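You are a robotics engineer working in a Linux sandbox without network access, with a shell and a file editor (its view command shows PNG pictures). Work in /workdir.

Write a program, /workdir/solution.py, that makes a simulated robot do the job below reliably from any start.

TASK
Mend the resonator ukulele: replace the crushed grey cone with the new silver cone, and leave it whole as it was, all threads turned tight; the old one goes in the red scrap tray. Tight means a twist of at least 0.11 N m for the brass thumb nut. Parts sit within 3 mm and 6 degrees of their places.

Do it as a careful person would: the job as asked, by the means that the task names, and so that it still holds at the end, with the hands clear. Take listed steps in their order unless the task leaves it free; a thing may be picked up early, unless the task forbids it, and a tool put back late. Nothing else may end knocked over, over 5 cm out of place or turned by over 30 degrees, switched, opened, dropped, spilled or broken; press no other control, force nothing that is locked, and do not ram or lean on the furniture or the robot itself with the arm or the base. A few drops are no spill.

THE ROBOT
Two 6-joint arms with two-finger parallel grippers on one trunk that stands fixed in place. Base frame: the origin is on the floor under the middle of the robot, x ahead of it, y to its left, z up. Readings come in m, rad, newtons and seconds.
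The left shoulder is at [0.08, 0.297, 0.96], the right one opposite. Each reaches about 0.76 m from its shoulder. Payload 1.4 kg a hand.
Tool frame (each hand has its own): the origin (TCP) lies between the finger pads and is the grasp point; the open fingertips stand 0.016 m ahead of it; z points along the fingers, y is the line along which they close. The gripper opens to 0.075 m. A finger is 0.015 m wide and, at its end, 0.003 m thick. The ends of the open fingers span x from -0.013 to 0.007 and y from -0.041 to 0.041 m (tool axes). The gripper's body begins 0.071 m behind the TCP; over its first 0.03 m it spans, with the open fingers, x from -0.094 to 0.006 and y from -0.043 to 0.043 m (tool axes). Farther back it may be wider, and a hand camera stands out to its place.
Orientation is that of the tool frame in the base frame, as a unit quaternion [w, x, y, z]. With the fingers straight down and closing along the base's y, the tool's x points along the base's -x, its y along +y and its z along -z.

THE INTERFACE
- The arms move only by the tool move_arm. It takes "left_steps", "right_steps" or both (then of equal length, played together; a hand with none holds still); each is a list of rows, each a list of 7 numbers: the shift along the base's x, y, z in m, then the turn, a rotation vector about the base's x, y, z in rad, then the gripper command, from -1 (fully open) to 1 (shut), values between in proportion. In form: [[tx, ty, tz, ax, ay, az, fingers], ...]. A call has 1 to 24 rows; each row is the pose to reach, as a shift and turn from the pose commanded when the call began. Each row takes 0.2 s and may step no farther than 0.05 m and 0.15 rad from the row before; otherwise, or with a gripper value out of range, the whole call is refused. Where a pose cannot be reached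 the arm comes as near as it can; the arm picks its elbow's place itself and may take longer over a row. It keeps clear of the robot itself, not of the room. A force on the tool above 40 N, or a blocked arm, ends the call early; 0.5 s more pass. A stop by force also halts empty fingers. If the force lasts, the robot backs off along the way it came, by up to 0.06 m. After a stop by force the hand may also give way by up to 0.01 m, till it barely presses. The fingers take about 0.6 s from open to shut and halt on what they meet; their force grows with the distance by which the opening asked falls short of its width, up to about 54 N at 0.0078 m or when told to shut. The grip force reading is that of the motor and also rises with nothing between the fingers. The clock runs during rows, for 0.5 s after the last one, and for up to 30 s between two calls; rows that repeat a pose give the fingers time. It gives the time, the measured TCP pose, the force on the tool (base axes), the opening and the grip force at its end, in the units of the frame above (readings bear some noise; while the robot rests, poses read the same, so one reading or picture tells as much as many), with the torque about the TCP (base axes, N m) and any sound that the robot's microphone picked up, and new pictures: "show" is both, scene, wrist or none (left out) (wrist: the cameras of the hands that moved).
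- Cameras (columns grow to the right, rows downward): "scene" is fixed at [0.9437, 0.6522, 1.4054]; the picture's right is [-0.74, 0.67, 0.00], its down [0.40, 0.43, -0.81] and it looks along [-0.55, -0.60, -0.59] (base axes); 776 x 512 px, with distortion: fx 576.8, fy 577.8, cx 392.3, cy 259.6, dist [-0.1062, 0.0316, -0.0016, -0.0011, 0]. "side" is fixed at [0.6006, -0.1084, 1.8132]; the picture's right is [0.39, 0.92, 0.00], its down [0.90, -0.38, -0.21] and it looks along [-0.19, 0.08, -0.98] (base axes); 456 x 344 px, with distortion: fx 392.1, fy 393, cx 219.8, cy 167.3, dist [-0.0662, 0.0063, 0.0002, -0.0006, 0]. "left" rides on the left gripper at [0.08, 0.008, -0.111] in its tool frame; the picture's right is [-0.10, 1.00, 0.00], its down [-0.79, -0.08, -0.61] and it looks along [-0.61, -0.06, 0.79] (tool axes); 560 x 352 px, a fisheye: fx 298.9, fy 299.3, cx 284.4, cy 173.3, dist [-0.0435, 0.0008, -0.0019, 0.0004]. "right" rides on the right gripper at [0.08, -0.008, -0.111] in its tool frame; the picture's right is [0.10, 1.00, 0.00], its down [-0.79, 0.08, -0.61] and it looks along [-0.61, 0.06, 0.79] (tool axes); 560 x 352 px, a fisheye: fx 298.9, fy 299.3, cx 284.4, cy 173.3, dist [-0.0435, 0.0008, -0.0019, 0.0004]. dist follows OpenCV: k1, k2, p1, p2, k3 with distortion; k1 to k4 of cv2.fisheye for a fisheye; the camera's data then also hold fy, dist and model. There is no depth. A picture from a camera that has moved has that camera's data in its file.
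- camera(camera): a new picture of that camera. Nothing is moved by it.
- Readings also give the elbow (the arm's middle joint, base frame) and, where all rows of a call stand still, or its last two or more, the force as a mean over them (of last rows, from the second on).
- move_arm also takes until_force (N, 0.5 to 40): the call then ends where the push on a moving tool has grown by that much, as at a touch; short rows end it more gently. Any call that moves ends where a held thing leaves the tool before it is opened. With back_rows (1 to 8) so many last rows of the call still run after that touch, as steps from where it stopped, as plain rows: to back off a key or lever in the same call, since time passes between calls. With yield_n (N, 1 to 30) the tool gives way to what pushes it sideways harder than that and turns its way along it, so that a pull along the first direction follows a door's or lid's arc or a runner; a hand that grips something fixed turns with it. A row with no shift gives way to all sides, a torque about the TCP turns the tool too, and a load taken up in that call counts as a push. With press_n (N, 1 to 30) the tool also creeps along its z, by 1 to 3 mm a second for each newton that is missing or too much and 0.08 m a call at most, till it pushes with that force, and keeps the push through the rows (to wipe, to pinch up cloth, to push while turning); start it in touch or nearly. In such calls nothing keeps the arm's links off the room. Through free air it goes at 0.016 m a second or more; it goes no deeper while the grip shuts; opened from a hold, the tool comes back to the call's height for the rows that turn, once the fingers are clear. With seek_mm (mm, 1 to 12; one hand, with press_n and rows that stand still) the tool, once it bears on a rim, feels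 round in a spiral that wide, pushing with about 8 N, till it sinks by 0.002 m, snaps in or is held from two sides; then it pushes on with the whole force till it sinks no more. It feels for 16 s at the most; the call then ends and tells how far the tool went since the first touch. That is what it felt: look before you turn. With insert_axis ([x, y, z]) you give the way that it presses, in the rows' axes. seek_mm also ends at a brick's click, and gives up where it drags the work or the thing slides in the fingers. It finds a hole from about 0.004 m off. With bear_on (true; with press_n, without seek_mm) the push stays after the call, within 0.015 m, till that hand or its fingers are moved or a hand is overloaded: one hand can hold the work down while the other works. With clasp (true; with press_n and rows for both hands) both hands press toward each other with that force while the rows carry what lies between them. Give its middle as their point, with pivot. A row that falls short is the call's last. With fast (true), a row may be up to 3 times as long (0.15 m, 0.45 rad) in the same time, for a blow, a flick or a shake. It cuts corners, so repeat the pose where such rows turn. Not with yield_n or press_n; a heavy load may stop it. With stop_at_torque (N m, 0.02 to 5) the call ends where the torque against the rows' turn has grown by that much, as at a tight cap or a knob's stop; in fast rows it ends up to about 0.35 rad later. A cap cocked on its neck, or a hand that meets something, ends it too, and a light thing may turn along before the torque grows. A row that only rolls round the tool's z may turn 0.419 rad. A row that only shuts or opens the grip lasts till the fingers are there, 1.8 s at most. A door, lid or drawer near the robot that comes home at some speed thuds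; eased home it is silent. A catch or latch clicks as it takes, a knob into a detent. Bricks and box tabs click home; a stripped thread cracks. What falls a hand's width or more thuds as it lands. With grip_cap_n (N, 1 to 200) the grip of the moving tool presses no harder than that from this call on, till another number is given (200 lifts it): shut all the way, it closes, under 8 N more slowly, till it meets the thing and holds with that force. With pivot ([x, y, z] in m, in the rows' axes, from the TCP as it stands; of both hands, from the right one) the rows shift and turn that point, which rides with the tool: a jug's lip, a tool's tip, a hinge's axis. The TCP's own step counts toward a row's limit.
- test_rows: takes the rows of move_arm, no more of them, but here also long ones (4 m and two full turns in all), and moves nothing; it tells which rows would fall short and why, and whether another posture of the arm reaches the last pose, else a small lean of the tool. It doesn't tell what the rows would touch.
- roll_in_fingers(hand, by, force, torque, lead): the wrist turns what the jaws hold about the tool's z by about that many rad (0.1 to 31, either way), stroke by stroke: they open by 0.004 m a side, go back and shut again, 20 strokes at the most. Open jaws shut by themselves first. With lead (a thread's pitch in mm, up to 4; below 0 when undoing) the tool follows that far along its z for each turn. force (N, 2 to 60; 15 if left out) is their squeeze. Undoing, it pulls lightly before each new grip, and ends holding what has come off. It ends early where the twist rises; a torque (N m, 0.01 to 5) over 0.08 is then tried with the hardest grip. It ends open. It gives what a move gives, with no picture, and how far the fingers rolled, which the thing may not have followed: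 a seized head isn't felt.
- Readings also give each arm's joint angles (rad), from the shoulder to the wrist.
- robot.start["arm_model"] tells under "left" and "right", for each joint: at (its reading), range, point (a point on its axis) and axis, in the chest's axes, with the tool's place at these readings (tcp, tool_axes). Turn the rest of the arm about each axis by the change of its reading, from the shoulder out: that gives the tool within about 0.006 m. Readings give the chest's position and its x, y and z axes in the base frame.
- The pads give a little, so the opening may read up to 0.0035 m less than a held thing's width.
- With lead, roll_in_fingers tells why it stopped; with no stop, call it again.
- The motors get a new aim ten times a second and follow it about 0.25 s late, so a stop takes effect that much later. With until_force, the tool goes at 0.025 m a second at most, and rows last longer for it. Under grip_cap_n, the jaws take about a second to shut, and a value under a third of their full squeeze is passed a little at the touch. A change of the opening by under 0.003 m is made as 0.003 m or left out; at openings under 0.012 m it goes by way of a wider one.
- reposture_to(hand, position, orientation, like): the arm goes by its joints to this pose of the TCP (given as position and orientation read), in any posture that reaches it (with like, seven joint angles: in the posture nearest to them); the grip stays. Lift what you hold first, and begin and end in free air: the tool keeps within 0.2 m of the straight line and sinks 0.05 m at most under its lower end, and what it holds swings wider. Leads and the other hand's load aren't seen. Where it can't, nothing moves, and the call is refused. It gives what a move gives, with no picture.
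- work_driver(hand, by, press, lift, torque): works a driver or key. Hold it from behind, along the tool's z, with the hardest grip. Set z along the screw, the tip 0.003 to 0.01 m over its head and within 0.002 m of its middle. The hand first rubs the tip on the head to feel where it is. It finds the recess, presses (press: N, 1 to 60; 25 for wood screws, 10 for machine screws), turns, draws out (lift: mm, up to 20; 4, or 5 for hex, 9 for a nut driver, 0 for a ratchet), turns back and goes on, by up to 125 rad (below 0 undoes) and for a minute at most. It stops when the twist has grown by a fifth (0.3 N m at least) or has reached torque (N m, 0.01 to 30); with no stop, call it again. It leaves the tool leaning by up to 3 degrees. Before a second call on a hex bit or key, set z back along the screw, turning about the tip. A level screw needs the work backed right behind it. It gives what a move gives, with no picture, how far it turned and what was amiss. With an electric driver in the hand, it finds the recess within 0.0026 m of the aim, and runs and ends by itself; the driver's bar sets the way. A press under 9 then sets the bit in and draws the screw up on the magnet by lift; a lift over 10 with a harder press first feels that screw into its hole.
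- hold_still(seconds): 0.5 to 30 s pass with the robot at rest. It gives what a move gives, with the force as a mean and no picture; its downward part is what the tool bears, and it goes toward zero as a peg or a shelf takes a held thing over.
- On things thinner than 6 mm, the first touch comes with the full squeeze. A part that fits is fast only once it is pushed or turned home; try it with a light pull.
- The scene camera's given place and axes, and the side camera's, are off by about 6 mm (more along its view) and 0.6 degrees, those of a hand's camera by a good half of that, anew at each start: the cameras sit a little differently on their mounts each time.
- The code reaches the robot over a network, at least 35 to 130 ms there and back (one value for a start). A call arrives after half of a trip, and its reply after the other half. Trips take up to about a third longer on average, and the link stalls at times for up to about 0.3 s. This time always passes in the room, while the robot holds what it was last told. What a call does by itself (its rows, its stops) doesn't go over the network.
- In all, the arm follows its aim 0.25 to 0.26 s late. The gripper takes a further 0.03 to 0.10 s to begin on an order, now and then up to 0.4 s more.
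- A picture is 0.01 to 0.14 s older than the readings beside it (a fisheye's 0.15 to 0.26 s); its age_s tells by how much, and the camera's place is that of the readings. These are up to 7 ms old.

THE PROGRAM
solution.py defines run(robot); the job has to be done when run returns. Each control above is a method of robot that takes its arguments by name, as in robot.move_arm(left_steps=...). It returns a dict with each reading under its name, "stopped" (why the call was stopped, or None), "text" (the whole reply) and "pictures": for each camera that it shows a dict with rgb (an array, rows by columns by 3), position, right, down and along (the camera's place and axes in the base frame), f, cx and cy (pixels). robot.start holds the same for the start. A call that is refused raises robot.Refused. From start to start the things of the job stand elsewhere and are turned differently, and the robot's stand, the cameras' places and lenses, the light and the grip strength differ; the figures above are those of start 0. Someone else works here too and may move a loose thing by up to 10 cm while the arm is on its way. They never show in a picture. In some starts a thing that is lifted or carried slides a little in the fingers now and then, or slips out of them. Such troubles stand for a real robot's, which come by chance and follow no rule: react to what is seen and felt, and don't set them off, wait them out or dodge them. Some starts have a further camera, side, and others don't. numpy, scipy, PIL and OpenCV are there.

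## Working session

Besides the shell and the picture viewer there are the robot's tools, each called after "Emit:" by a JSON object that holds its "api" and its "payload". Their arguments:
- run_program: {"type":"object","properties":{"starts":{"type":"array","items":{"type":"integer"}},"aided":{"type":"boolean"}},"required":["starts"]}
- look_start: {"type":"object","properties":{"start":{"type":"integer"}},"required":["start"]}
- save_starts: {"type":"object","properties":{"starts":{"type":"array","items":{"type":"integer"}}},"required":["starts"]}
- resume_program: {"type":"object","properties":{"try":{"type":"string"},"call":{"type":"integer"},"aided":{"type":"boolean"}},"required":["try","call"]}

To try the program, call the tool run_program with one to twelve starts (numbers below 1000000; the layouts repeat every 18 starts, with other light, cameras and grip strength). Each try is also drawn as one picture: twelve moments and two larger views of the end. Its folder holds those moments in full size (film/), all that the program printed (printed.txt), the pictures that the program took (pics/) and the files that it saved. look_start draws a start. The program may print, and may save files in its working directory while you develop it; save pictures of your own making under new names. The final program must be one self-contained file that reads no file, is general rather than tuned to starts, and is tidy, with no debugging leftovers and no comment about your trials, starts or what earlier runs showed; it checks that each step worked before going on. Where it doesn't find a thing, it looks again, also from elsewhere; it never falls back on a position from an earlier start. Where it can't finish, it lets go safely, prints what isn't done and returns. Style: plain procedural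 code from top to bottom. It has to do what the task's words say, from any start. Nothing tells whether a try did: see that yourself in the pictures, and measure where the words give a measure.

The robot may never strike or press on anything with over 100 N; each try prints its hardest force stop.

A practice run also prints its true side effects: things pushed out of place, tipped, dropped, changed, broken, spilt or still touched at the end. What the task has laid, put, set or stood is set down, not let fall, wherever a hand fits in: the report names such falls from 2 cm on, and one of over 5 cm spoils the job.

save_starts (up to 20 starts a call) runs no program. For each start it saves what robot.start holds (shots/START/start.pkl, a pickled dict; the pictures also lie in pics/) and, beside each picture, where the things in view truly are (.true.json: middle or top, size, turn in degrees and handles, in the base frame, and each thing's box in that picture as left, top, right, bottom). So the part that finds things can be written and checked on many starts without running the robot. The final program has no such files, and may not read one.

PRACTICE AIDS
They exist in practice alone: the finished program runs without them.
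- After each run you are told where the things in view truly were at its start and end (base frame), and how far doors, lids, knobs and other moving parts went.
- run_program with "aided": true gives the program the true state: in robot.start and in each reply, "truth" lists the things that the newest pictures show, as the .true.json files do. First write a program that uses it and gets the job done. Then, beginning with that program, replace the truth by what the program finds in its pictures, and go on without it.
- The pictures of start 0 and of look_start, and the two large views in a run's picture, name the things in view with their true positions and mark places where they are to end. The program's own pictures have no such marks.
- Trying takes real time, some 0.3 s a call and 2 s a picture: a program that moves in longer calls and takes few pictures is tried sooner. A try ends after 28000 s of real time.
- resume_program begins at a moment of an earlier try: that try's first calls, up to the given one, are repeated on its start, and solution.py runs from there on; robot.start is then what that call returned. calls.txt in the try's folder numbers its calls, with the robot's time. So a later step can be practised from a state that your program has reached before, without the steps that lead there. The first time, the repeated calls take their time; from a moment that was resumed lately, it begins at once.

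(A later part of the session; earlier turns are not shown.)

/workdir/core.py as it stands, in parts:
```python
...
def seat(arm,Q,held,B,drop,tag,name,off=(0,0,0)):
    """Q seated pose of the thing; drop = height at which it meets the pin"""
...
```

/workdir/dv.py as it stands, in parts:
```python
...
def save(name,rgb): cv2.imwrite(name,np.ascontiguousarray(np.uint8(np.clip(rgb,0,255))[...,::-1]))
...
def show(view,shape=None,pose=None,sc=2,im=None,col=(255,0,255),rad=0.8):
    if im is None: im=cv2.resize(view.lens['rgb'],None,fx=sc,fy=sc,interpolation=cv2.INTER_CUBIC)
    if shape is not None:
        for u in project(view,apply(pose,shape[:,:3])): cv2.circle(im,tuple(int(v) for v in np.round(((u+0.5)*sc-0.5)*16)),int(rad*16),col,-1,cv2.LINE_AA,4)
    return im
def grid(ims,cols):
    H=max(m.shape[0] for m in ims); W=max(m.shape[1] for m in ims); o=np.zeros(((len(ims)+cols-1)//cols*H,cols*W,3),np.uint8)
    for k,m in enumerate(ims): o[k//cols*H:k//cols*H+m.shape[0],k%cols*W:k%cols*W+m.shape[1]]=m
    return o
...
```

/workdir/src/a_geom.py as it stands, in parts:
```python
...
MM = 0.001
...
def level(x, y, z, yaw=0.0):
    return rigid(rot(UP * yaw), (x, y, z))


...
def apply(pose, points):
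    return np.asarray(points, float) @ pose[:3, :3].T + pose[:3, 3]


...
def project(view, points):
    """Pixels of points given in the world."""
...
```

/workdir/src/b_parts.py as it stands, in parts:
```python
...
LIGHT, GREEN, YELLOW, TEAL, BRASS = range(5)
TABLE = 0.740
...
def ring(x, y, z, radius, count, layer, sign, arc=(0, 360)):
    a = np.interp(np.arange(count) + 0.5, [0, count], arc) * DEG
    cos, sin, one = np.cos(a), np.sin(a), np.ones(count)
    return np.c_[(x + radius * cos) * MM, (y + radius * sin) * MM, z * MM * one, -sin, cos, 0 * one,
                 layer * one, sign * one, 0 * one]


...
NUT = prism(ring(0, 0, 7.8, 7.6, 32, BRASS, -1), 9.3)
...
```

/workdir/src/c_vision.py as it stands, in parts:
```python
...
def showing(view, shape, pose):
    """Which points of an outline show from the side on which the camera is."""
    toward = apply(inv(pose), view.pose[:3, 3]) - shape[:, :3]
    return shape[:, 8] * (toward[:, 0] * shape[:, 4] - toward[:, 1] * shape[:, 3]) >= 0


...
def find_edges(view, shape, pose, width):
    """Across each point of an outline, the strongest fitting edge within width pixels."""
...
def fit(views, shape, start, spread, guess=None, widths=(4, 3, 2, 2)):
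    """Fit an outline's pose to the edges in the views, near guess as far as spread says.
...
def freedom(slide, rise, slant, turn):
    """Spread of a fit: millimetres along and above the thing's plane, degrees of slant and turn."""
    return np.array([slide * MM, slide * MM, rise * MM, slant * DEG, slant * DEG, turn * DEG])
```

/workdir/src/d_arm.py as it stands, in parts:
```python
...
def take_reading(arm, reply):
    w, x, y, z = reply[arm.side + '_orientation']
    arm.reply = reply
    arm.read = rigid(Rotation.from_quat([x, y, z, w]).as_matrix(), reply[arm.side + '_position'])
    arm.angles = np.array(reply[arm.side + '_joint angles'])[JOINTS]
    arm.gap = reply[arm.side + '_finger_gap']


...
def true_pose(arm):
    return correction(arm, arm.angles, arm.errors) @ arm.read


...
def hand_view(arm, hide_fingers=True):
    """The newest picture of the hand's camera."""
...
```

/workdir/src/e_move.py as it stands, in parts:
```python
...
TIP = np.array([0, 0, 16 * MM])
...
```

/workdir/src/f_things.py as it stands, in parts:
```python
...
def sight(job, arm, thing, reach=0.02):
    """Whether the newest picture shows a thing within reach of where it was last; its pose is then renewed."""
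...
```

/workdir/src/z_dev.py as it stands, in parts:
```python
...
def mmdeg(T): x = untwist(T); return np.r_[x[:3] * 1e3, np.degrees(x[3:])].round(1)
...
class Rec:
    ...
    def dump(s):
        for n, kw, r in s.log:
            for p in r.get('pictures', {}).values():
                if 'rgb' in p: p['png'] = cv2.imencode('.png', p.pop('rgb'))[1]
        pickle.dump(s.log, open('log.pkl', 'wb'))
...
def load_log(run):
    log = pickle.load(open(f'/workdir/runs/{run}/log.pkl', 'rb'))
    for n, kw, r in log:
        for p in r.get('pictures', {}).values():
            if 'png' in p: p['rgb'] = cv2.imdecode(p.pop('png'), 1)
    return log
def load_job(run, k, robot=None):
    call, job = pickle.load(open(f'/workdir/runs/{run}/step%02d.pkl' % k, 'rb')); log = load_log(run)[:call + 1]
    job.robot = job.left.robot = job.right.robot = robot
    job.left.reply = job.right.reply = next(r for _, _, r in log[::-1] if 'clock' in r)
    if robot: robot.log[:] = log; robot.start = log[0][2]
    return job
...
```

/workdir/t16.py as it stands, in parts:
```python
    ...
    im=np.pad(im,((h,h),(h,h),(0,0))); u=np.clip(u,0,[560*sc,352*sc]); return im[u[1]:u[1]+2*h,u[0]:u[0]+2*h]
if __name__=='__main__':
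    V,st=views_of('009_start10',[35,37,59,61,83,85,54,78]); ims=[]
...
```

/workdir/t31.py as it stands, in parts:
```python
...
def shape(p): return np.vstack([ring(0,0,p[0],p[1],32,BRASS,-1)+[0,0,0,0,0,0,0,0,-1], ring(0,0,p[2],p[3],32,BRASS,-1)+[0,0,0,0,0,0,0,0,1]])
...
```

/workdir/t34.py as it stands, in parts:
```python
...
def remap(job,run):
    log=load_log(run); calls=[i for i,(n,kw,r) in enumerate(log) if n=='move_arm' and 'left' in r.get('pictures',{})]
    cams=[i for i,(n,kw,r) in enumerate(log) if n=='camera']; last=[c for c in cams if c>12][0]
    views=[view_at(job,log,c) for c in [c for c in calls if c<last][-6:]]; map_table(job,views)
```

View /workdir/v/a.png

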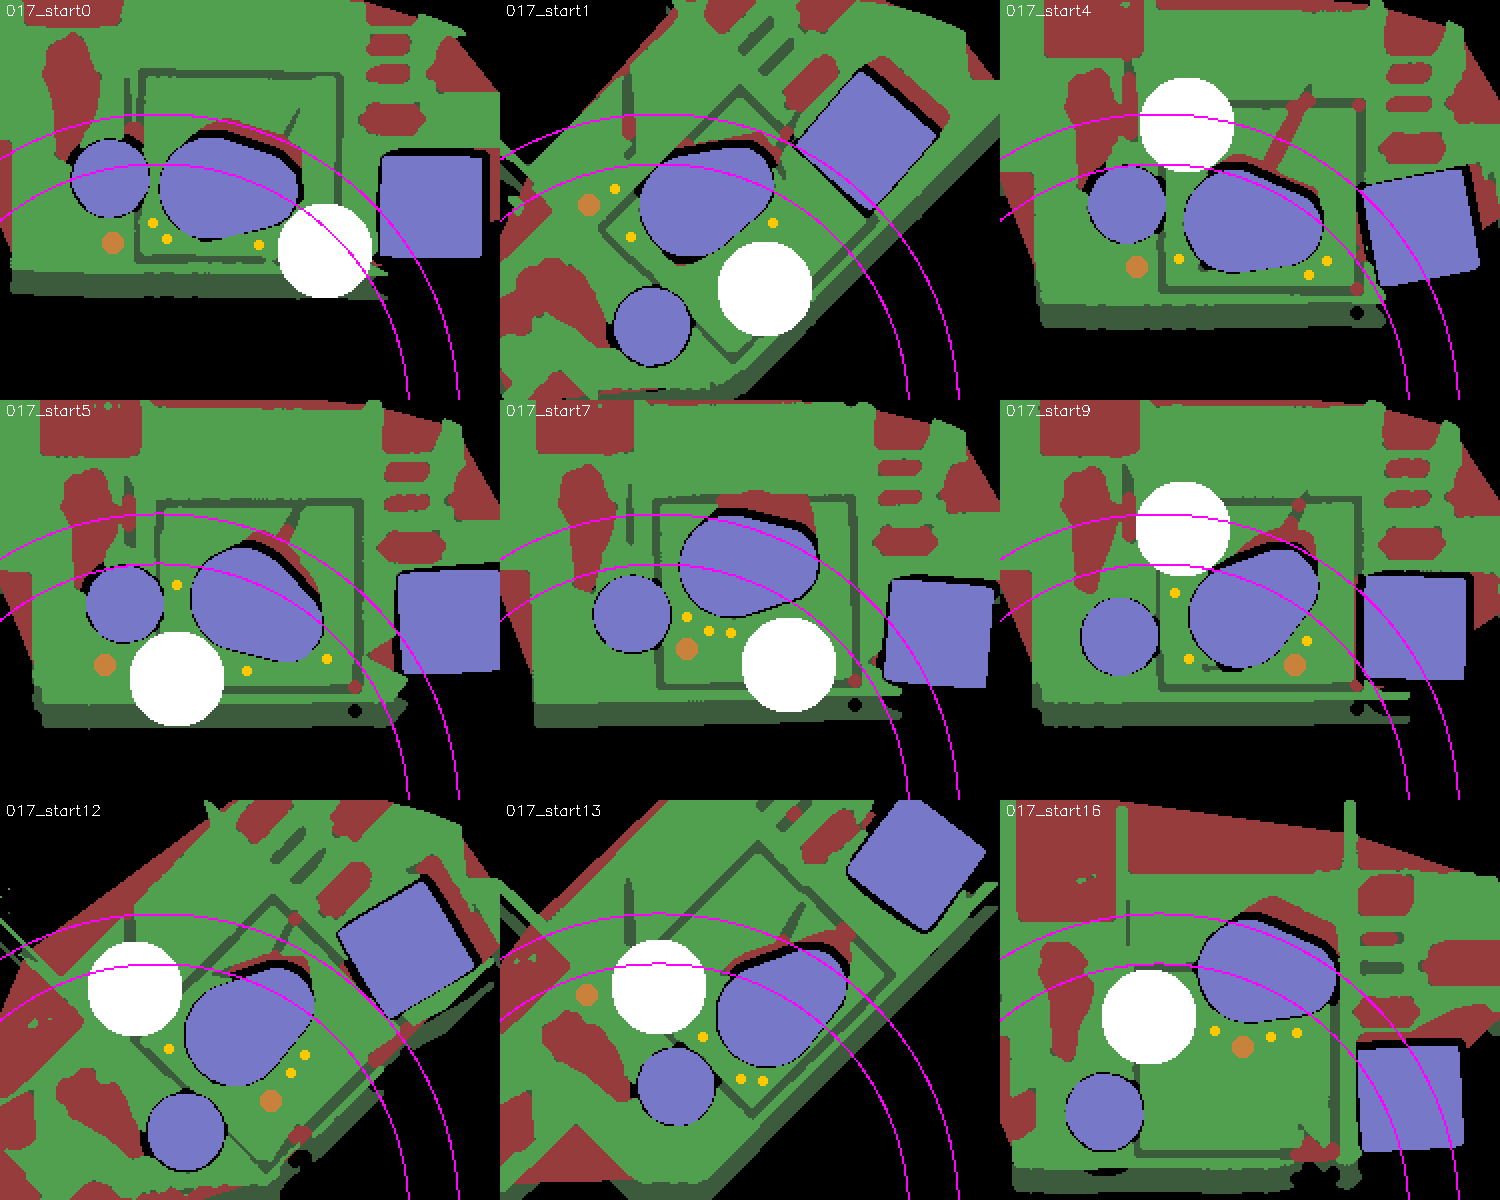

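Emit:
{"api": "run_program", "payload": {"starts": [10,4,7,0,13], "aided": true}}

```text
start 10: the program ran to its end; ended at 144 s after 48 calls; force stops 0; side effects: none; picture: runs/019_start10/film.png
truly, at the start (base frame, m): teal resonator ukulele body middle [0.366, 0.102, 0.774], turned -74.0 degrees; new silver cone middle [0.325, 0.389, 0.758], turned -98.0 degrees; round wooden bridge middle [0.356, 0.138, 0.813], turned -74.0 degrees; silver cover plate middle [0.356, 0.138, 0.813], turned -74.0 degrees; brass thumb nut middle [0.332, 0.22, 0.805], turned -74.0 degrees; brass thumb nut middle [0.434, 0.104, 0.805], turned -74.0 degrees; brass thumb nut middle [0.309, 0.067, 0.805], turned -74.0 degrees; crushed grey cone middle [0.356, 0.138, 0.792], turned -74.0 degrees; scrap top [0.345, -0.202, 0.744], turned -89.0 degrees; red scrap tray middle [0.345, -0.202, 0.754], turned -89.0 degrees; polishing cloth middle [0.544, 0.43, 0.76], its own corners [[0.553, 0.39, 0.741], [0.618, 0.45, 0.741], [0.565, 0.371, 0.765], [0.422, 0.464, 0.741]], 22% lying open; brass baseplate middle [0.5, -0.202, 0.747], turned -90.0 degrees; wound coil middle [0.585, -0.192, 0.746], turned -90.0 degrees
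truly, at the end (base frame, m): teal resonator ukulele body middle [0.366, 0.102, 0.774], turned -74.0 degrees; new silver cone middle [0.325, 0.389, 0.758], turned -98.0 degrees; round wooden bridge middle [0.356, 0.138, 0.813], turned -74.0 degrees; silver cover plate middle [0.356, 0.138, 0.813], turned -74.0 degrees; brass thumb nut middle [0.403, 0.263, 0.744], turned 168.0 degrees; brass thumb nut middle [0.434, 0.104, 0.805], turned -74.0 degrees; brass thumb nut middle [0.309, 0.067, 0.805], turned -74.0 degrees; crushed grey cone middle [0.356, 0.138, 0.792], turned -74.0 degrees; scrap top [0.345, -0.202, 0.744], turned -89.0 degrees; polishing cloth middle [0.544, 0.43, 0.76], its own corners [[0.553, 0.39, 0.741], [0.618, 0.45, 0.741], [0.565, 0.371, 0.765], [0.422, 0.464, 0.741]], 22% lying open; steel pole piece middle [0.484, -0.491, 0.759], turned -90.0 degrees; steel pole piece middle [0.484, -0.525, 0.759], turned -90.0 degrees; steel pole piece middle [0.484, -0.559, 0.759], turned -90.0 degrees; steel pole piece middle [0.484, -0.593, 0.759], turned -90.0 degrees; steel pole piece middle [0.52, -0.491, 0.759], turned -90.0 degrees; pole block middle [0.502, -0.542, 0.747], turned -90.0 degrees
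GAVE UP the thumb nut does not lie where it was put

start 4: the program ran to its end; ended at 207 s after 70 calls; force stops 0; side effects: ru nut1 is still touched; picture: runs/019_start4/film.png
truly, at the start (base frame, m): teal resonator ukulele body middle [0.451, 0.112, 0.774], turned -98.0 degrees; new silver cone middle [0.49, 0.363, 0.759], turned -90.0 degrees; round wooden bridge middle [0.456, 0.149, 0.813], turned -98.0 degrees; silver cover plate middle [0.456, 0.149, 0.813], turned -98.0 degrees; brass thumb nut middle [0.468, 0.234, 0.805], turned -98.0 degrees; brass thumb nut middle [0.513, 0.086, 0.805], turned -98.0 degrees; brass thumb nut middle [0.384, 0.104, 0.805], turned -98.0 degrees; crushed grey cone middle [0.456, 0.149, 0.792], turned -98.0 degrees; scrap top [0.424, -0.226, 0.744], turned -80.0 degrees; red scrap tray middle [0.424, -0.226, 0.754], turned -80.0 degrees; brass baseplate middle [0.6, -0.202, 0.747], turned -90.0 degrees
truly, at the end (base frame, m): teal resonator ukulele body middle [0.452, 0.112, 0.774], turned -98.0 degrees; new silver cone middle [0.49, 0.363, 0.759], turned -90.0 degrees; round wooden bridge middle [0.457, 0.149, 0.813], turned -98.0 degrees; silver cover plate middle [0.457, 0.149, 0.813], turned -98.0 degrees; brass thumb nut middle [0.376, 0.267, 0.744], turned -52.0 degrees; brass thumb nut middle [0.514, 0.086, 0.809], turned 63.0 degrees; brass thumb nut middle [0.385, 0.104, 0.805], turned -98.0 degrees; crushed grey cone middle [0.457, 0.149, 0.792], turned -98.0 degrees; scrap top [0.424, -0.226, 0.744], turned -80.0 degrees; brass baseplate middle [0.6, -0.202, 0.747], turned -90.0 degrees; red scrap tray middle [0.424, -0.226, 0.754], turned -80.0 degrees; wound coil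 middle [0.685, -0.192, 0.746], turned -90.0 degrees; wound coil middle [0.743, -0.192, 0.746], turned -90.0 degrees; polishing cloth middle [0.644, 0.43, 0.76], its own corners [[0.653, 0.39, 0.741], [0.718, 0.45, 0.741], [0.665, 0.371, 0.765], [0.522, 0.464, 0.741]], 22% lying open; steel pole piece middle [0.584, -0.491, 0.759], turned -90.0 degrees; steel pole piece middle [0.584, -0.525, 0.759], turned -90.0 degrees
GAVE UP the thumb nut is not free

start 7: the program ran to its end; ended at 231 s after 81 calls; force stops 0; side effects: none; picture: runs/019_start7/film.png
truly, at the start (base frame, m): teal resonator ukulele body middle [0.556, 0.111, 0.774], turned -89.0 degrees; new silver cone middle [0.463, 0.346, 0.758], turned -93.0 degrees; round wooden bridge middle [0.556, 0.149, 0.813], turned -89.0 degrees; silver cover plate middle [0.556, 0.149, 0.813], turned -89.0 degrees; brass thumb nut middle [0.555, 0.234, 0.805], turned -89.0 degrees; brass thumb nut middle [0.621, 0.095, 0.805], turned -89.0 degrees; brass thumb nut middle [0.491, 0.094, 0.805], turned -89.0 degrees; crushed grey cone middle [0.556, 0.149, 0.792], turned -89.0 degrees; scrap top [0.416, -0.256, 0.744], turned -97.0 degrees; red scrap tray middle [0.416, -0.256, 0.754], turned -97.0 degrees; brass baseplate middle [0.6, -0.202, 0.747], turned -90.0 degrees
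truly, at the end (base frame, m): teal resonator ukulele body middle [0.549, 0.091, 0.782], turned -103.0 degrees; new silver cone middle [0.463, 0.346, 0.758], turned -93.0 degrees; round wooden bridge middle [0.555, 0.123, 0.825], turned -100.0 degrees; silver cover plate middle [0.556, 0.125, 0.823], turned -103.0 degrees; brass thumb nut middle [0.46, 0.238, 0.744], turned -23.0 degrees; brass thumb nut middle [0.607, 0.058, 0.818], turned -99.0 degrees; brass thumb nut middle [0.481, 0.088, 0.81], turned -102.0 degrees; crushed grey cone middle [0.556, 0.125, 0.804], turned -109.0 degrees; scrap top [0.416, -0.256, 0.744], turned -97.0 degrees; red scrap tray middle [0.416, -0.256, 0.754], turned -97.0 degrees; polishing cloth middle [0.644, 0.43, 0.76], its own corners [[0.653, 0.39, 0.741], [0.718, 0.45, 0.741], [0.665, 0.371, 0.765], [0.522, 0.464, 0.741]], 22% lying open; steel pole piece middle [0.584, -0.491, 0.759], turned -90.0 degrees; steel pole piece middle [0.584, -0.525, 0.759], turned -90.0 degrees; steel pole piece middle [0.584, -0.559, 0.759], turned -90.0 degrees; steel pole piece middle [0.584, -0.593, 0.759], turned -90.0 degrees; pole block middle [0.602, -0.542, 0.747], turned -90.0 degrees
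GAVE UP stopped in row 10 (left hand): the held thing left the tool; the commanded pose is now the measured one

start 0: the program ran to its end; ended at 144 s after 49 calls; force stops 0; side effects: none; picture: runs/019_start0/film.png
truly, at the start (base frame, m): teal resonator ukulele body middle [0.509, 0.166, 0.774], turned -92.0 degrees; new silver cone middle [0.528, 0.403, 0.758], turned -91.0 degrees; round wooden bridge middle [0.51, 0.203, 0.813], turned -92.0 degrees; silver cover plate middle [0.51, 0.203, 0.813], turned -92.0 degrees; brass thumb nut middle [0.513, 0.288, 0.805], turned -92.0 degrees; brass thumb nut middle [0.573, 0.146, 0.805], turned -92.0 degrees; brass thumb nut middle [0.443, 0.151, 0.805], turned -92.0 degrees; crushed grey cone middle [0.51, 0.203, 0.792], turned -92.0 degrees; scrap top [0.479, -0.241, 0.744], turned -90.0 degrees; red scrap tray middle [0.479, -0.241, 0.754], turned -90.0 degrees
truly, at the end (base frame, m): teal resonator ukulele body middle [0.509, 0.166, 0.774], turned -92.0 degrees; new silver cone middle [0.528, 0.403, 0.758], turned -91.0 degrees; round wooden bridge middle [0.51, 0.203, 0.813], turned -92.0 degrees; silver cover plate middle [0.51, 0.203, 0.813], turned -92.0 degrees; brass thumb nut middle [0.439, 0.317, 0.744], turned -3.0 degrees; brass thumb nut middle [0.573, 0.146, 0.805], turned -92.0 degrees; brass thumb nut middle [0.443, 0.151, 0.805], turned -92.0 degrees; crushed grey cone middle [0.51, 0.203, 0.792], turned -92.0 degrees; scrap top [0.479, -0.241, 0.744], turned -90.0 degrees; polishing cloth middle [0.694, 0.48, 0.76], its own corners [[0.703, 0.44, 0.741], [0.768, 0.5, 0.741], [0.715, 0.421, 0.765], [0.572, 0.514, 0.741]], 22% lying open; red scrap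 tray middle [0.479, -0.241, 0.754], turned -90.0 degrees; steel pole piece middle [0.634, -0.441, 0.759], turned -90.0 degrees; steel pole piece middle [0.634, -0.475, 0.759], turned -90.0 degrees; steel pole piece middle [0.634, -0.509, 0.759], turned -90.0 degrees; steel pole piece middle [0.634, -0.543, 0.759], turned -90.0 degrees; pole block middle [0.652, -0.492, 0.747], turned -90.0 degrees
GAVE UP the thumb nut does not lie where it was put

start 13: the program ran to its end; ended at 126 s after 44 calls; force stops 0; side effects: ru nut0 is still touched; picture: runs/019_start13/film.png
truly, at the start (base frame, m): teal resonator ukulele body middle [0.484, 0.053, 0.774], turned -54.0 degrees; new silver cone middle [0.324, 0.266, 0.758], turned -46.0 degrees; round wooden bridge middle [0.462, 0.083, 0.813], turned -54.0 degrees; silver cover plate middle [0.462, 0.083, 0.813], turned -54.0 degrees; brass thumb nut middle [0.413, 0.152, 0.805], turned -54.0 degrees; brass thumb nut middle [0.547, 0.077, 0.805], turned -54.0 degrees; brass thumb nut middle [0.441, 0.001, 0.805], turned -54.0 degrees; crushed grey cone middle [0.462, 0.083, 0.792], turned -54.0 degrees; scrap top [0.757, -0.21, 0.744], turned -35.0 degrees; polishing cloth middle [0.399, 0.441, 0.76], its own corners [[0.434, 0.419, 0.741], [0.437, 0.508, 0.741], [0.456, 0.414, 0.765], [0.289, 0.379, 0.741]], 22% lying open
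truly, at the end (base frame, m): teal resonator ukulele body middle [0.484, 0.053, 0.774], turned -54.0 degrees; new silver cone middle [0.324, 0.266, 0.758], turned -46.0 degrees; round wooden bridge middle [0.461, 0.083, 0.813], turned -54.0 degrees; silver cover plate middle [0.462, 0.083, 0.813], turned -54.0 degrees; brass thumb nut middle [0.412, 0.152, 0.81], turned -143.0 degrees; brass thumb nut middle [0.546, 0.077, 0.805], turned -54.0 degrees; brass thumb nut middle [0.441, 0.001, 0.805], turned -54.0 degrees; crushed grey cone middle [0.462, 0.083, 0.792], turned -54.0 degrees; scrap top [0.757, -0.21, 0.744], turned -35.0 degrees; polishing cloth middle [0.399, 0.441, 0.76], its own corners [[0.434, 0.419, 0.741], [0.437, 0.508, 0.741], [0.456, 0.414, 0.765], [0.289, 0.379, 0.741]], 22% lying open; wax tin middle [0.564, 0.553, 0.76], turned -45.0 degrees
GAVE UP the thumb nut is not free
```

```bash
cd /workdir && cat > nt <<'EOF'
#!/bin/bash
# nt RUN_startS [fromstep] [tostep]
awk -v a=${2:-0} -v b=${3:-99} '/^STEP/{s=$2} s>=a&&s<=b' /workdir/runs/$1/notes.txt | cut -c1-${W:-170}
EOF
chmod +x nt; for s in 10 0 13 4; do echo == $s; ./nt 019_start$s 1 | grep -v "TRUE body"; done; echo == 7; ./nt 019_start7 2
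```

```text
== 10
STEP 1 take off thumb nut 1 call 22 t 68.7 real 139
  #23 t70 sight body 0 0.92 479 [-0.1 -0.1 -0.2 -0.2  0.1 -0. ]
  #23 t70 swing 10 -116 112
  #24 t73 sight body 0 0.9 358 [-0.4 -1.7 -1.  -0.2  0.2 -0. ]
  #24 t73 nut height 0.75 24 2.4
  #37 t125 spun 11 0.015 23.4 [-0.4, -0.7, 6.4]
  #39 t128 sight body 0 0.89 341 [ 0.6  0.2  0.8 -0.1  0.1 -0.1]
  #39 t128 nut height 0.81 26 7.6
  #40 t129 sight body 0 0.89 347 [ 0.2 -0.2 -0.4 -0.2  0.1 -0.1]
  #43 t133 shut thumb nut 0.0141 22.6 [ 0.8  0.   0.4  0.   0.2 -0.1]
        TRUE nut [0.333, 0.219, 0.819] 97.0  0.815 | nut [0.434, 0.104, 0.805] -74.0  0.8 | nut [0.309, 0.067, 0.805] -74.0  0.8
  #44 t134 sight body 0 0.84 288 [-0.1 -0.4  0.4  0.   0.1  0. ]
  #44 t134 held thumb nut 1 0.81 26 [-0.1 -0.  -0.2  0.3 -0.  -0. ]
  #45 t138 held thumb nut 1 0.84 27 [ 0.1 -0.4 -0.3  1.   0.   0. ]
  #45 t138 spot thumb nut 20 of 57 green 20
        TRUE nut [0.403, 0.263, 0.744] 168.0  0.74 | nut [0.434, 0.104, 0.805] -74.0  0.8 | nut [0.309, 0.067, 0.805] -74.0  0.8
  #48 t144 sight thumb nut 0 0.0 0 [0. 0. 0. 0. 0. 0.]
  #48 t144 sight thumb nut 0.02 0.1 1 [ -4.  -11.8  -0.   -0.   -0.    0. ]
GAVE UP the thumb nut does not lie where it was put
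== 0
STEP 1 take off thumb nut 1 call 22 t 66.3 real 116
  #23 t68 sight body 0 0.94 510 [-0.1 -0.1 -0.2 -0.   0.1 -0. ]
  #23 t68 swing 10 -116 112
  #24 t70 sight body 0 0.87 474 [ 0.9 -1.1 -1.7  0.1  0.4 -0.1]
  #24 t70 nut height 0.81 26 2.0
  #38 t127 spun 12 0.0143 14.6 [-2.1, -0.4, 2.4]
  #40 t129 sight body 0 0.88 477 [ 0.7  0.2  0.8  0.1  0.3 -0.2]
  #40 t129 nut height 0.81 26 7.1
  #41 t131 sight body 0 0.87 473 [ 0.1  0.2 -0.   0.1  0.3  0. ]
  #44 t134 shut thumb nut 0.0149 26.4 [ 0.7 -0.3  0.7 -0.2  0.1  0.3]
        TRUE nut [0.512, 0.288, 0.819] -6.0  0.814 | nut [0.573, 0.146, 0.805] -92.0  0.8 | nut [0.443, 0.151, 0.805] -92.0  0.8
  #45 t136 sight body 0 0.87 461 [-0.1  0.1  0.3  0.2  0.3  0. ]
  #45 t136 held thumb nut 1 0.59 19 [ 0.2 -0.5 -0.1  0.6 -0.  -0. ]
  #45 t136 held thumb nut 30 0.97 31 [ 0.3  0.2 -0.2  9.  -0.   0. ]
  #46 t138 held thumb nut 1 0.81 26 [-0.4 -0.4 -0.1 -0.  -0.   0. ]
  #46 t138 spot thumb nut 57 of 57 green 57
        TRUE nut [0.439, 0.317, 0.744] -3.0  0.74 | nut [0.573, 0.146, 0.805] -92.0  0.8 | nut [0.443, 0.151, 0.805] -92.0  0.8
  #49 t144 sight thumb nut 0 0.62 20 [ 0.5 -2.1  0.6 -0.   0.   0. ]
  #49 t144 sight thumb nut 0.02 0.53 17 [ 0.6 -2.3  0.5 -0.   0.   0. ]
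GAVE UP the thumb nut does not lie where it was put
== 13
STEP 1 take off thumb nut 1 call 22 t 68.5 real 137
  #23 t70 sight body 0 0.91 458 [-0.1  0.5  0.2 -0.1 -0.1  0. ]
  #23 t70 swing 10 -108 116
  #24 t72 sight body 0 0.79 271 [-0.4 -3.3 -1.   0.   0.  -0.3]
  #24 t72 nut height 0.56 18 2.9
  #36 t116 spun 10 0.0146 29.0 [-1.1, -0.1, 4.9]
  #38 t118 sight body 0 0.8 242 [ 0.1  0.   0.9  0.  -0.1  0.2]
  #38 t118 nut height 0.69 22 7.1
  #39 t120 sight body 0 0.81 250 [-0.2  0.5  0.1  0.1 -0.1  0.1]
  #42 t123 shut thumb nut 0.0146 34.3 [-0.4 -0.3  1.2  0.   0.1 -0.1]
        TRUE nut [0.413, 0.151, 0.813] -144.0 1 0.809 | nut [0.547, 0.076, 0.807] -54.0 1 0.802 | nut [0.442, 0.0, 0.807] -54.0 1 0.802
  #43 t125 sight body 0 0.74 159 [ 1.2 -0.   3.7  0.2  0.3  0. ]
  #43 t125 sight body 0.02 0.74 164 [ 1.2  0.   3.7  0.3  0.3 15.1]
GAVE UP the thumb nut is not free
== 4
STEP 1 take off thumb nut 1 call 22 t 68.8 real 140
  #23 t71 sight body 0 0.94 492 [-0.5  0.3 -0.1  0.  -0.1  0. ]
  #23 t71 swing 10 -112 116
  #24 t73 sight body 0 0.87 451 [ 0.6 -2.7 -1.8 -0.2  0.1 -0.1]
  #24 t73 nut height 0.91 29 2.1
  #38 t131 spun 12 0.0146 23.7 [-2.1, -0.2, 0.6]
  #40 t134 sight body 0 0.86 443 [ 0.2  1.7  1.6  0.2  0.1 -0. ]
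  #40 t134 nut height 0.78 25 6.9
  #41 t135 sight body 0 0.88 457 [ 0.3  0.  -1.   0.2  0.2 -0.1]
  #44 t139 shut thumb nut 0.0148 33.5 [-0.  -0.   0.5 -0.   0.1 -0. ]
        TRUE nut [0.469, 0.234, 0.819] -13.0  0.815 | nut [0.513, 0.086, 0.805] -98.0  0.8 | nut [0.384, 0.104, 0.805] -98.0  0.8
  #45 t140 sight body 0 0.82 412 [-1.1  0.2  0.9  0.2  0.1  0.3]
  #45 t140 held thumb nut 1 0.94 30 [-0.1 -0.7 -0.1  0.2 -0.   0. ]
  #46 t144 held thumb nut 1 0.84 27 [ 0.1 -0.6 -0.1 -0.3  0.  -0. ]
  #46 t144 spot thumb nut 57 of 57 green 57
        TRUE nut [0.376, 0.267, 0.744] -52.0  0.74 | nut [0.513, 0.086, 0.805] -98.0  0.8 | nut [0.384, 0.104, 0.805] -98.0  0.8
  #49 t148 sight thumb nut 0 0.69 22 [ 2.1  1.1 -0.6 -0.  -0.   0. ]
  #49 t148 sight thumb nut 0.02 0.66 21 [ 2.1  1.3 -0.6 -0.  -0.  -0. ]
STEP 2 take off thumb nut 2 call 49 t 148.1 real 322
  #50 t151 sight body 0 0.96 471 [-0.4  0.9 -0.  -0.2  0.1  0.1]
  #50 t151 swing 10 -112 116
  #51 t153 sight body 0 0.94 236 [ 2.1  1.7  1.7  0.3 -0.2 -0.2]
  #51 t153 nut height 0.84 27 3.3
  #62 t196 spun 9 0.0143 24.1 [-3.3, 1.0, 0.8]
  #64 t199 sight body 0 0.93 221 [ 1.5  0.2  0.1  0.3 -0.3 -0.2]
  #64 t199 nut height 0.66 21 7.3
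  #65 t201 sight body 0 0.94 210 [-0.3 -0.4 -0.2  0.  -0.1  0.1]
  #68 t204 shut thumb nut 0.0148 41.7 [-3.1  0.6 -0.8 -0.1 -0.3 -0.2]
        TRUE nut [0.376, 0.267, 0.744] -52.0  0.74 | nut [0.513, 0.087, 0.812] 63.0 1 0.807 | nut [0.384, 0.104, 0.806] -98.0 1 0.801
  #69 t206 sight body 0 0.93 229 [-1.7 -0.6  2.9  1.  -0.3  0.1]
GAVE UP the thumb nut is not free
== 7
STEP 2 take off thumb nut 2 call 49 t 144.0 real 307
  #50 t146 sight body 0 0.94 493 [-1.3 -0.3 -0.9 -0.1  0.2  0.2]
  #50 t146 swing 40 -52 52
  #51 t149 sight body 0 0.88 264 [ 1.7  0.8  0.7  0.2 -0.1 -0.3]
  #51 t149 nut height 0.69 22 3.4
        TRUE body [0.556, 0.112, 0.774] -90.0  0.74 | nut [0.46, 0.238, 0.744] -23.0  0.74 | nut [0.621, 0.095, 0.805] -90.0  0.8 | nut [0.491, 0.094, 0.805] -90.0  0.8
  #73 t219 spun 20 0.0143 14.4 [1.7, -0.2, 1.6]
  #75 t222 sight body 0 0.9 292 [-1.   1.5  1.5  0.4 -0.2  0.4]
  #75 t222 nut height 0.59 19 6.9
        TRUE body [0.557, 0.112, 0.774] -89.0  0.74 | nut [0.46, 0.238, 0.744] -23.0  0.74 | nut [0.622, 0.095, 0.809] -80.0  0.804 | nut [0.492, 0.094, 0.805] -89.0  0.8
  #76 t223 sight body 0 0.9 273 [-0.7  0.1 -0.6  0.3 -0.1  0.1]
  #79 t226 shut thumb nut 0.0144 19.7 [-0.3  0.4 -0.6 -0.   0.  -0.2]
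        TRUE nut [0.46, 0.238, 0.744] -23.0  0.74 | nut [0.622, 0.096, 0.81] -84.0  0.805 | nut [0.492, 0.094, 0.805] -89.0  0.801
  #80 t228 sight body 0 0.87 325 [ 1.3 -0.6  2.1  0.8 -0.2 -0.1]
  #80 t228 held thumb nut 1 0.84 27 [-0.  -0.3 -0.2  1.4 -0.  -0. ]
  #81 t231 REPLY stopped in row 10 (left hand): the held thing left the tool; the commanded pose is now the measured one ['stopped in row 10 (left hand): the held thing l
GAVE UP stopped in row 10 (left hand): the held thing left the tool; the commanded pose is now the measured one
```

```bash
cd /workdir && cat > t36.py <<'EOF'
from dv import *
ims=[]
for run,c in (('019_start10',48),('019_start0',49),('019_start4',49),('019_start13',24),('019_start13',43),('019_start7',80)):
    log=load_log(run); im=log[c][2]['pictures']['left']['rgb'].copy(); cv2.putText(im,run+' '+str(c),(5,20),0,0.6,(255,0,255),1); ims.append(im)
save('v/a.png',grid(ims,3))
EOF
python3 t36.py
```

```text
(no output)
```

View /workdir/v/a.png

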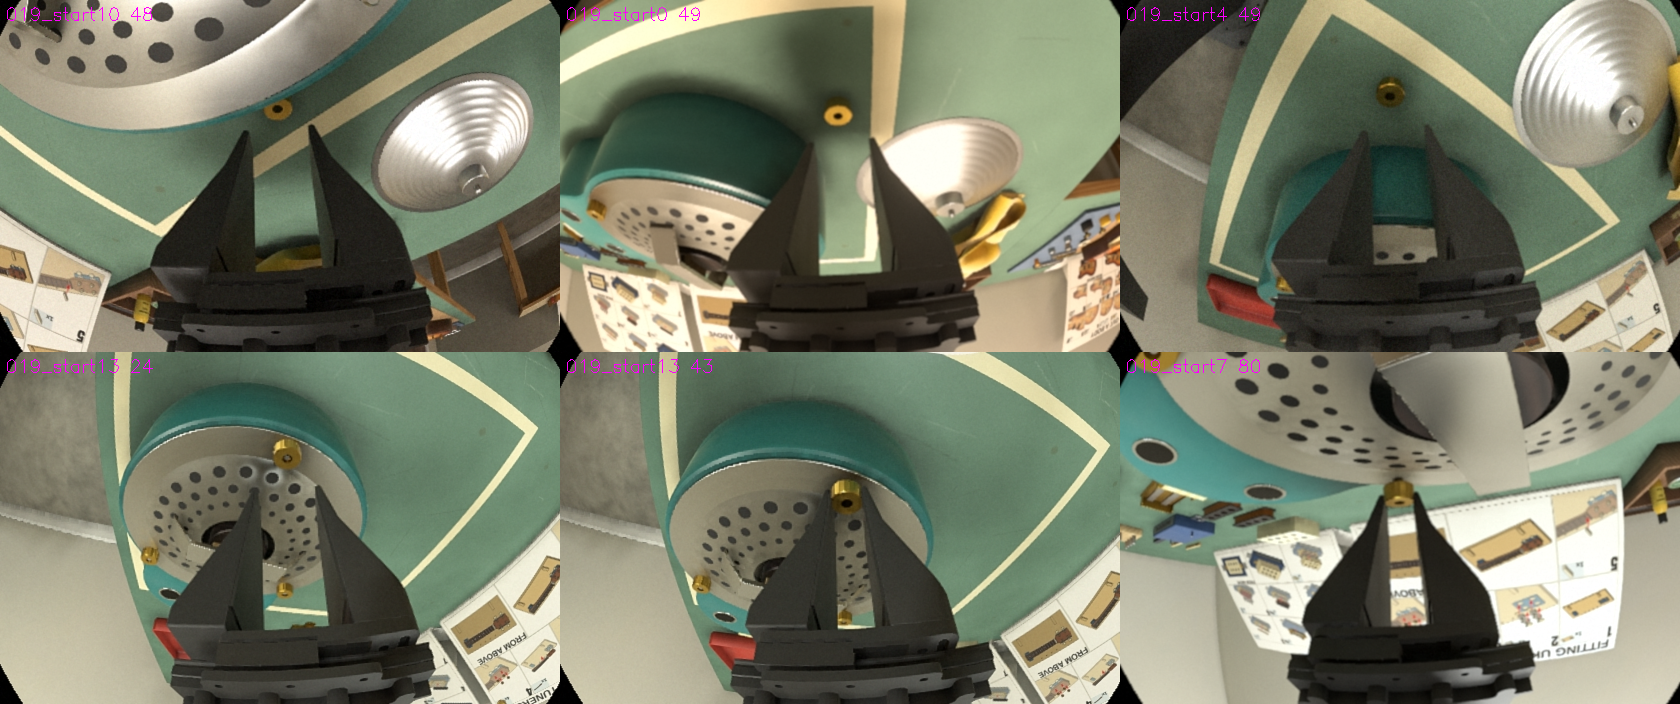

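```bash
cd /workdir && cat > nutdata.py <<'EOF'
from dv import *
import dv
dv.note=lambda *a,**k:None
def blob(v,near):
    b=cv2.GaussianBlur(v.layers[BRASS],(0,0),4); y,x=np.mgrid[:b.shape[0],:b.shape[1]]; b=b-1e3*(np.hypot(x-near[0],y-near[1])>45)
    return np.array(np.unravel_index(b.argmax(),b.shape)[::-1],float)
def onplane(v,u,z,guess):
    r=least_squares(lambda p: project(v,np.r_[p,z])-u,guess[:2]); return r.x
D=[]
for run,stud,hand,table in (('019_start10',(24,39),(44,45),()),('019_start0',(24,40),(45,46),(49,)),('019_start4',(24,40,51,64),(45,46),(49,)),('019_start13',(24,38),(43,),()),('019_start7',(24,40,51,75),(45,46,80),(49,))):
    log=load_log(run); job=load_job(run,1); arm=job.left
    for c in sorted(stud+hand+table):
        if 'left' not in log[c][2].get('pictures',{}): print('no pic',run,c); continue
        take_reading(arm,log[c][2]); v=hand_view(arm,hide_fingers=False); tool=true_pose(arm); tip=apply(tool,TIP)
        if c in stud:
            sight(job,arm,job.body); nut=job.nuts[int(c>50)]; T=job.body.pose@level(*nut.seat[:2,3],(2 if c in(24,51) else 6.8)*MM); kind='stud'
        else:
            z=TABLE if c in table else tip[2]-2*MM; u=blob(v,project(v,np.r_[tip[:2],z])); T=level(*onplane(v,u,z+5*MM,tip),z); kind='table' if c in table else 'hand'
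        v.lens={k:x for k,x in v.lens.items()}; D.append((run[4:],c,kind,v,T))
pickle.dump(D,open('nutdata.pkl','wb'))
EOF
python3 nutdata.py; cat > t37.py <<'EOF'
from dv import *
D=pickle.load(open('nutdata.pkl','rb'))
def tiles(shape,poses=None):
    ims=[]
    for k,(run,c,kind,v,T) in enumerate(D):
        P=T if poses is None else poses[k]
        im=show(v,None if shape is None else shape[showing(v,shape,P)],P,sc=5,rad=1); u=(project(v,apply(P,[0,0,0.005]))*5).astype(int)
        im=im[u[1]-110:u[1]+110,u[0]-110:u[0]+110].copy(); cv2.putText(im,f'{run} {c} {kind}',(3,12),0,0.45,(255,0,255)); ims.append(im)
    save('v/a.png',grid(ims,7))
if __name__=='__main__': tiles(None)
EOF
python3 t37.py
```

```text
(no output)
```

View /workdir/v/a.png

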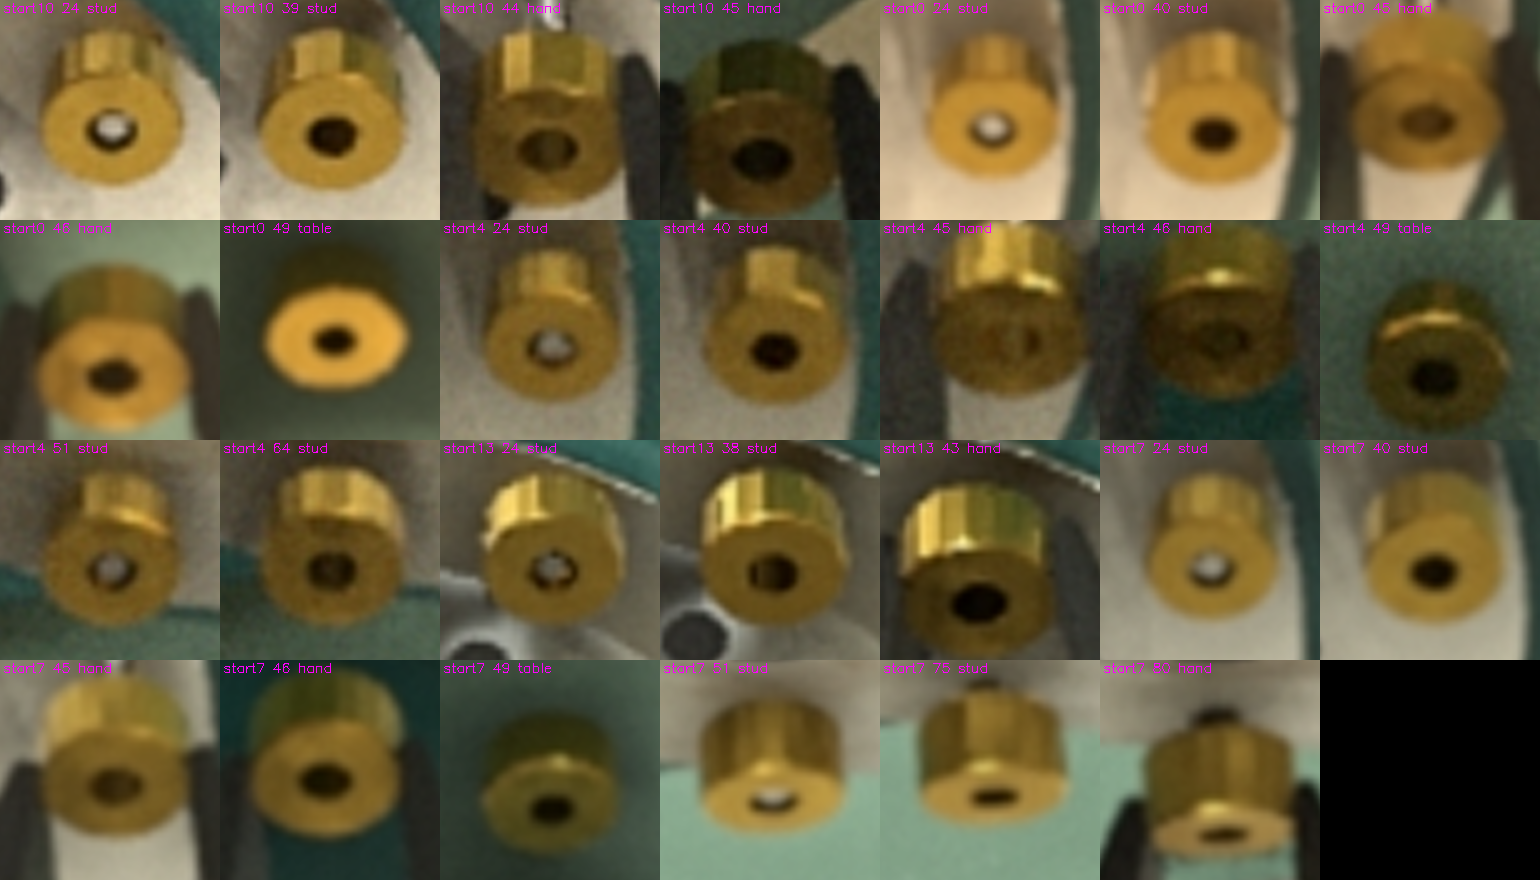

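```bash
cd /workdir && cat > t38.py <<'EOF'
from t37 import *
def shape(p,hole=True): 
    s=[ring(0,0,p[0],p[1],32,BRASS,-1)+[0,0,0,0,0,0,0,0,-1], ring(0,0,p[2],p[3],32,BRASS,-1)+[0,0,0,0,0,0,0,0,1]]
    if hole: s.append(ring(0,0,9,p[4],12,LIGHT,1))
    return np.vstack(s)
p=np.array([8.6,7.7,0.4,7.7,2.8]); P=[d[4] for d in D]
for it in range(4):
    P=[fit([d[3]],shape(p),T,freedom(4,0.01,0.01,0.01),widths=(6,4,3,2))[0] for d,T in zip(D,P)]
    E=[find_edges(d[3],shape(p),T,3) for d,T in zip(D,P)]
    def res(p): return np.concatenate([((project(d[3],apply(T,shape(p)[:,:3]))-e[0])*e[1]).sum(1)[e[3]] for d,T,e in zip(D,P,E)])
    full=lambda q: np.array([q[0],q[1],q[2],q[1],q[3]])
    r=least_squares(lambda q: res(full(q)),p[[0,1,2,4]],loss='soft_l1',f_scale=0.5); p=full(r.x); print(p,np.median(abs(r.fun)))
for d,T in zip(D,P):
    out=[]
    for sh in (shape(p),shape(p,False),NUT):
        pose,share,hits=fit([d[3]],sh,T,freedom(3,0.67,0.4,2),widths=(5,3,2,2)); out+=[round(share,2),mmdeg(inv(T)@pose)[:2]]
    print(d[0],d[1],d[2],*out, mmdeg(inv(d[4])@T)[:2] if d[2]=='stud' else '')
tiles(shape(p),P)
EOF
python3 t38.py
```

```text
[8.816 7.481 0.143 7.481 2.684] 0.3346148455409051
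[8.818 7.453 0.112 7.453 2.669] 0.3109551581189503
[8.804 7.45  0.101 7.45  2.667] 0.3030685363035345
[8.795 7.449 0.09  7.449 2.667] 0.300083220603172
start10 24 stud 0.75 [-0.1 -0.1] 0.75 [-0.  -0.1] 0.72 [0.4 0.4] [-0.  -0.3]
start10 39 stud 0.84 [-0. -0.] 0.78 [-0. -0.] 0.81 [0.3 0.4] [0.1 0.1]
start10 44 hand 0.93 [ 0.3 -0.1] 0.97 [ 0.2 -0.2] 0.84 [ 1.3 -0.7] 
start10 45 hand 0.93 [0.3 0.3] 0.94 [0.4 0.4] 0.69 [1.1 1.2] 
start0 24 stud 0.91 [0.  0.1] 0.97 [0.  0.1] 0.81 [0.2 1.1] [ 0.  -0.6]
start0 40 stud 0.8 [0.  0.1] 0.81 [-0.  -0.1] 0.81 [0.  0.8] [-0.2 -0.3]
start0 45 hand 0.91 [ 0.4 -0.1] 0.81 [0.5 0. ] 0.62 [ 1.9 -0.2] 
start0 46 hand 0.75 [ 0.3 -0. ] 0.88 [ 0.2 -0. ] 0.78 [ 2.3 -0.2] 
start0 49 table 0.52 [-0.1  0. ] 0.5 [ 0.5 -0. ] 0.78 [1.4 0.1] 
start4 24 stud 0.73 [-0.  -0.2] 0.81 [-0.1 -0.2] 0.91 [-0.1  0.5] [ 0.1 -0.6]
start4 40 stud 0.75 [0. 0.] 0.66 [-0.  -0.3] 0.84 [-0.1  0. ] [-0.5 -0.4]
start4 45 hand 0.84 [-0.  0.] 0.91 [-0.1 -0. ] 0.94 [ 1.2 -0.4] 
start4 46 hand 0.86 [-0.1  0.1] 0.84 [-0.1  0.2] 0.91 [ 0.9 -1. ] 
start4 49 table 0.95 [ 0.1 -0.2] 0.97 [ 0.2 -0.1] 0.81 [ 0.6 -0.9] 
start4 51 stud 0.8 [-0.1 -0.1] 0.84 [-0. -0.] 0.91 [0.3 0.7] [0.2 0.1]
start4 64 stud 0.66 [-0.1 -0.1] 0.56 [-0.  0.] 0.62 [0.1 0.2] [ 0.  -0.3]
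start13 24 stud 0.66 [-0.1 -0.1] 0.56 [ 0.1 -0.1] 0.53 [ 0.3 -0. ] [ 0.  -0.1]
start13 38 stud 0.75 [0.1 0. ] 0.56 [-0.1  0.1] 0.69 [0.1 0.1] [-0.2 -0.1]
start13 43 hand 0.73 [-0.2  0.1] 0.69 [-0.3  0.1] 0.84 [ 0.4 -0.2] 
start7 24 stud 0.82 [-0.  -0.1] 0.97 [-0.  -0.2] 0.94 [0.2 0.8] [-0.1 -0.7]
start7 40 stud 0.93 [0.  0.1] 0.91 [-0. -0.] 0.88 [0.2 0.9] [-0.3 -0.5]
start7 45 hand 0.73 [ 0.6 -0.1] 0.62 [ 0.5 -0.2] 0.59 [ 1.8 -0.4] 
start7 46 hand 0.61 [ 0.1 -0.1] 0.72 [-0.2  0.1] 0.78 [ 1.5 -1. ] 
start7 49 table 0.95 [ 0.1 -0.1] 1.0 [ 0.1 -0. ] 0.94 [ 1.7 -1. ] 
start7 51 stud 0.95 [0.3 0.6] 1.0 [0.3 0.6] 0.97 [1.6 3.2] [ 0. -0.]
start7 75 stud 0.93 [0.6 1.3] 0.91 [0.6 1.5] 0.69 [1.4 3.2] [-0.8 -1.9]
start7 80 hand 0.59 [ 1.2 -0.5] 0.5 [ 1.4 -0.5] 0.44 [ 2.5 -1.1] 
```

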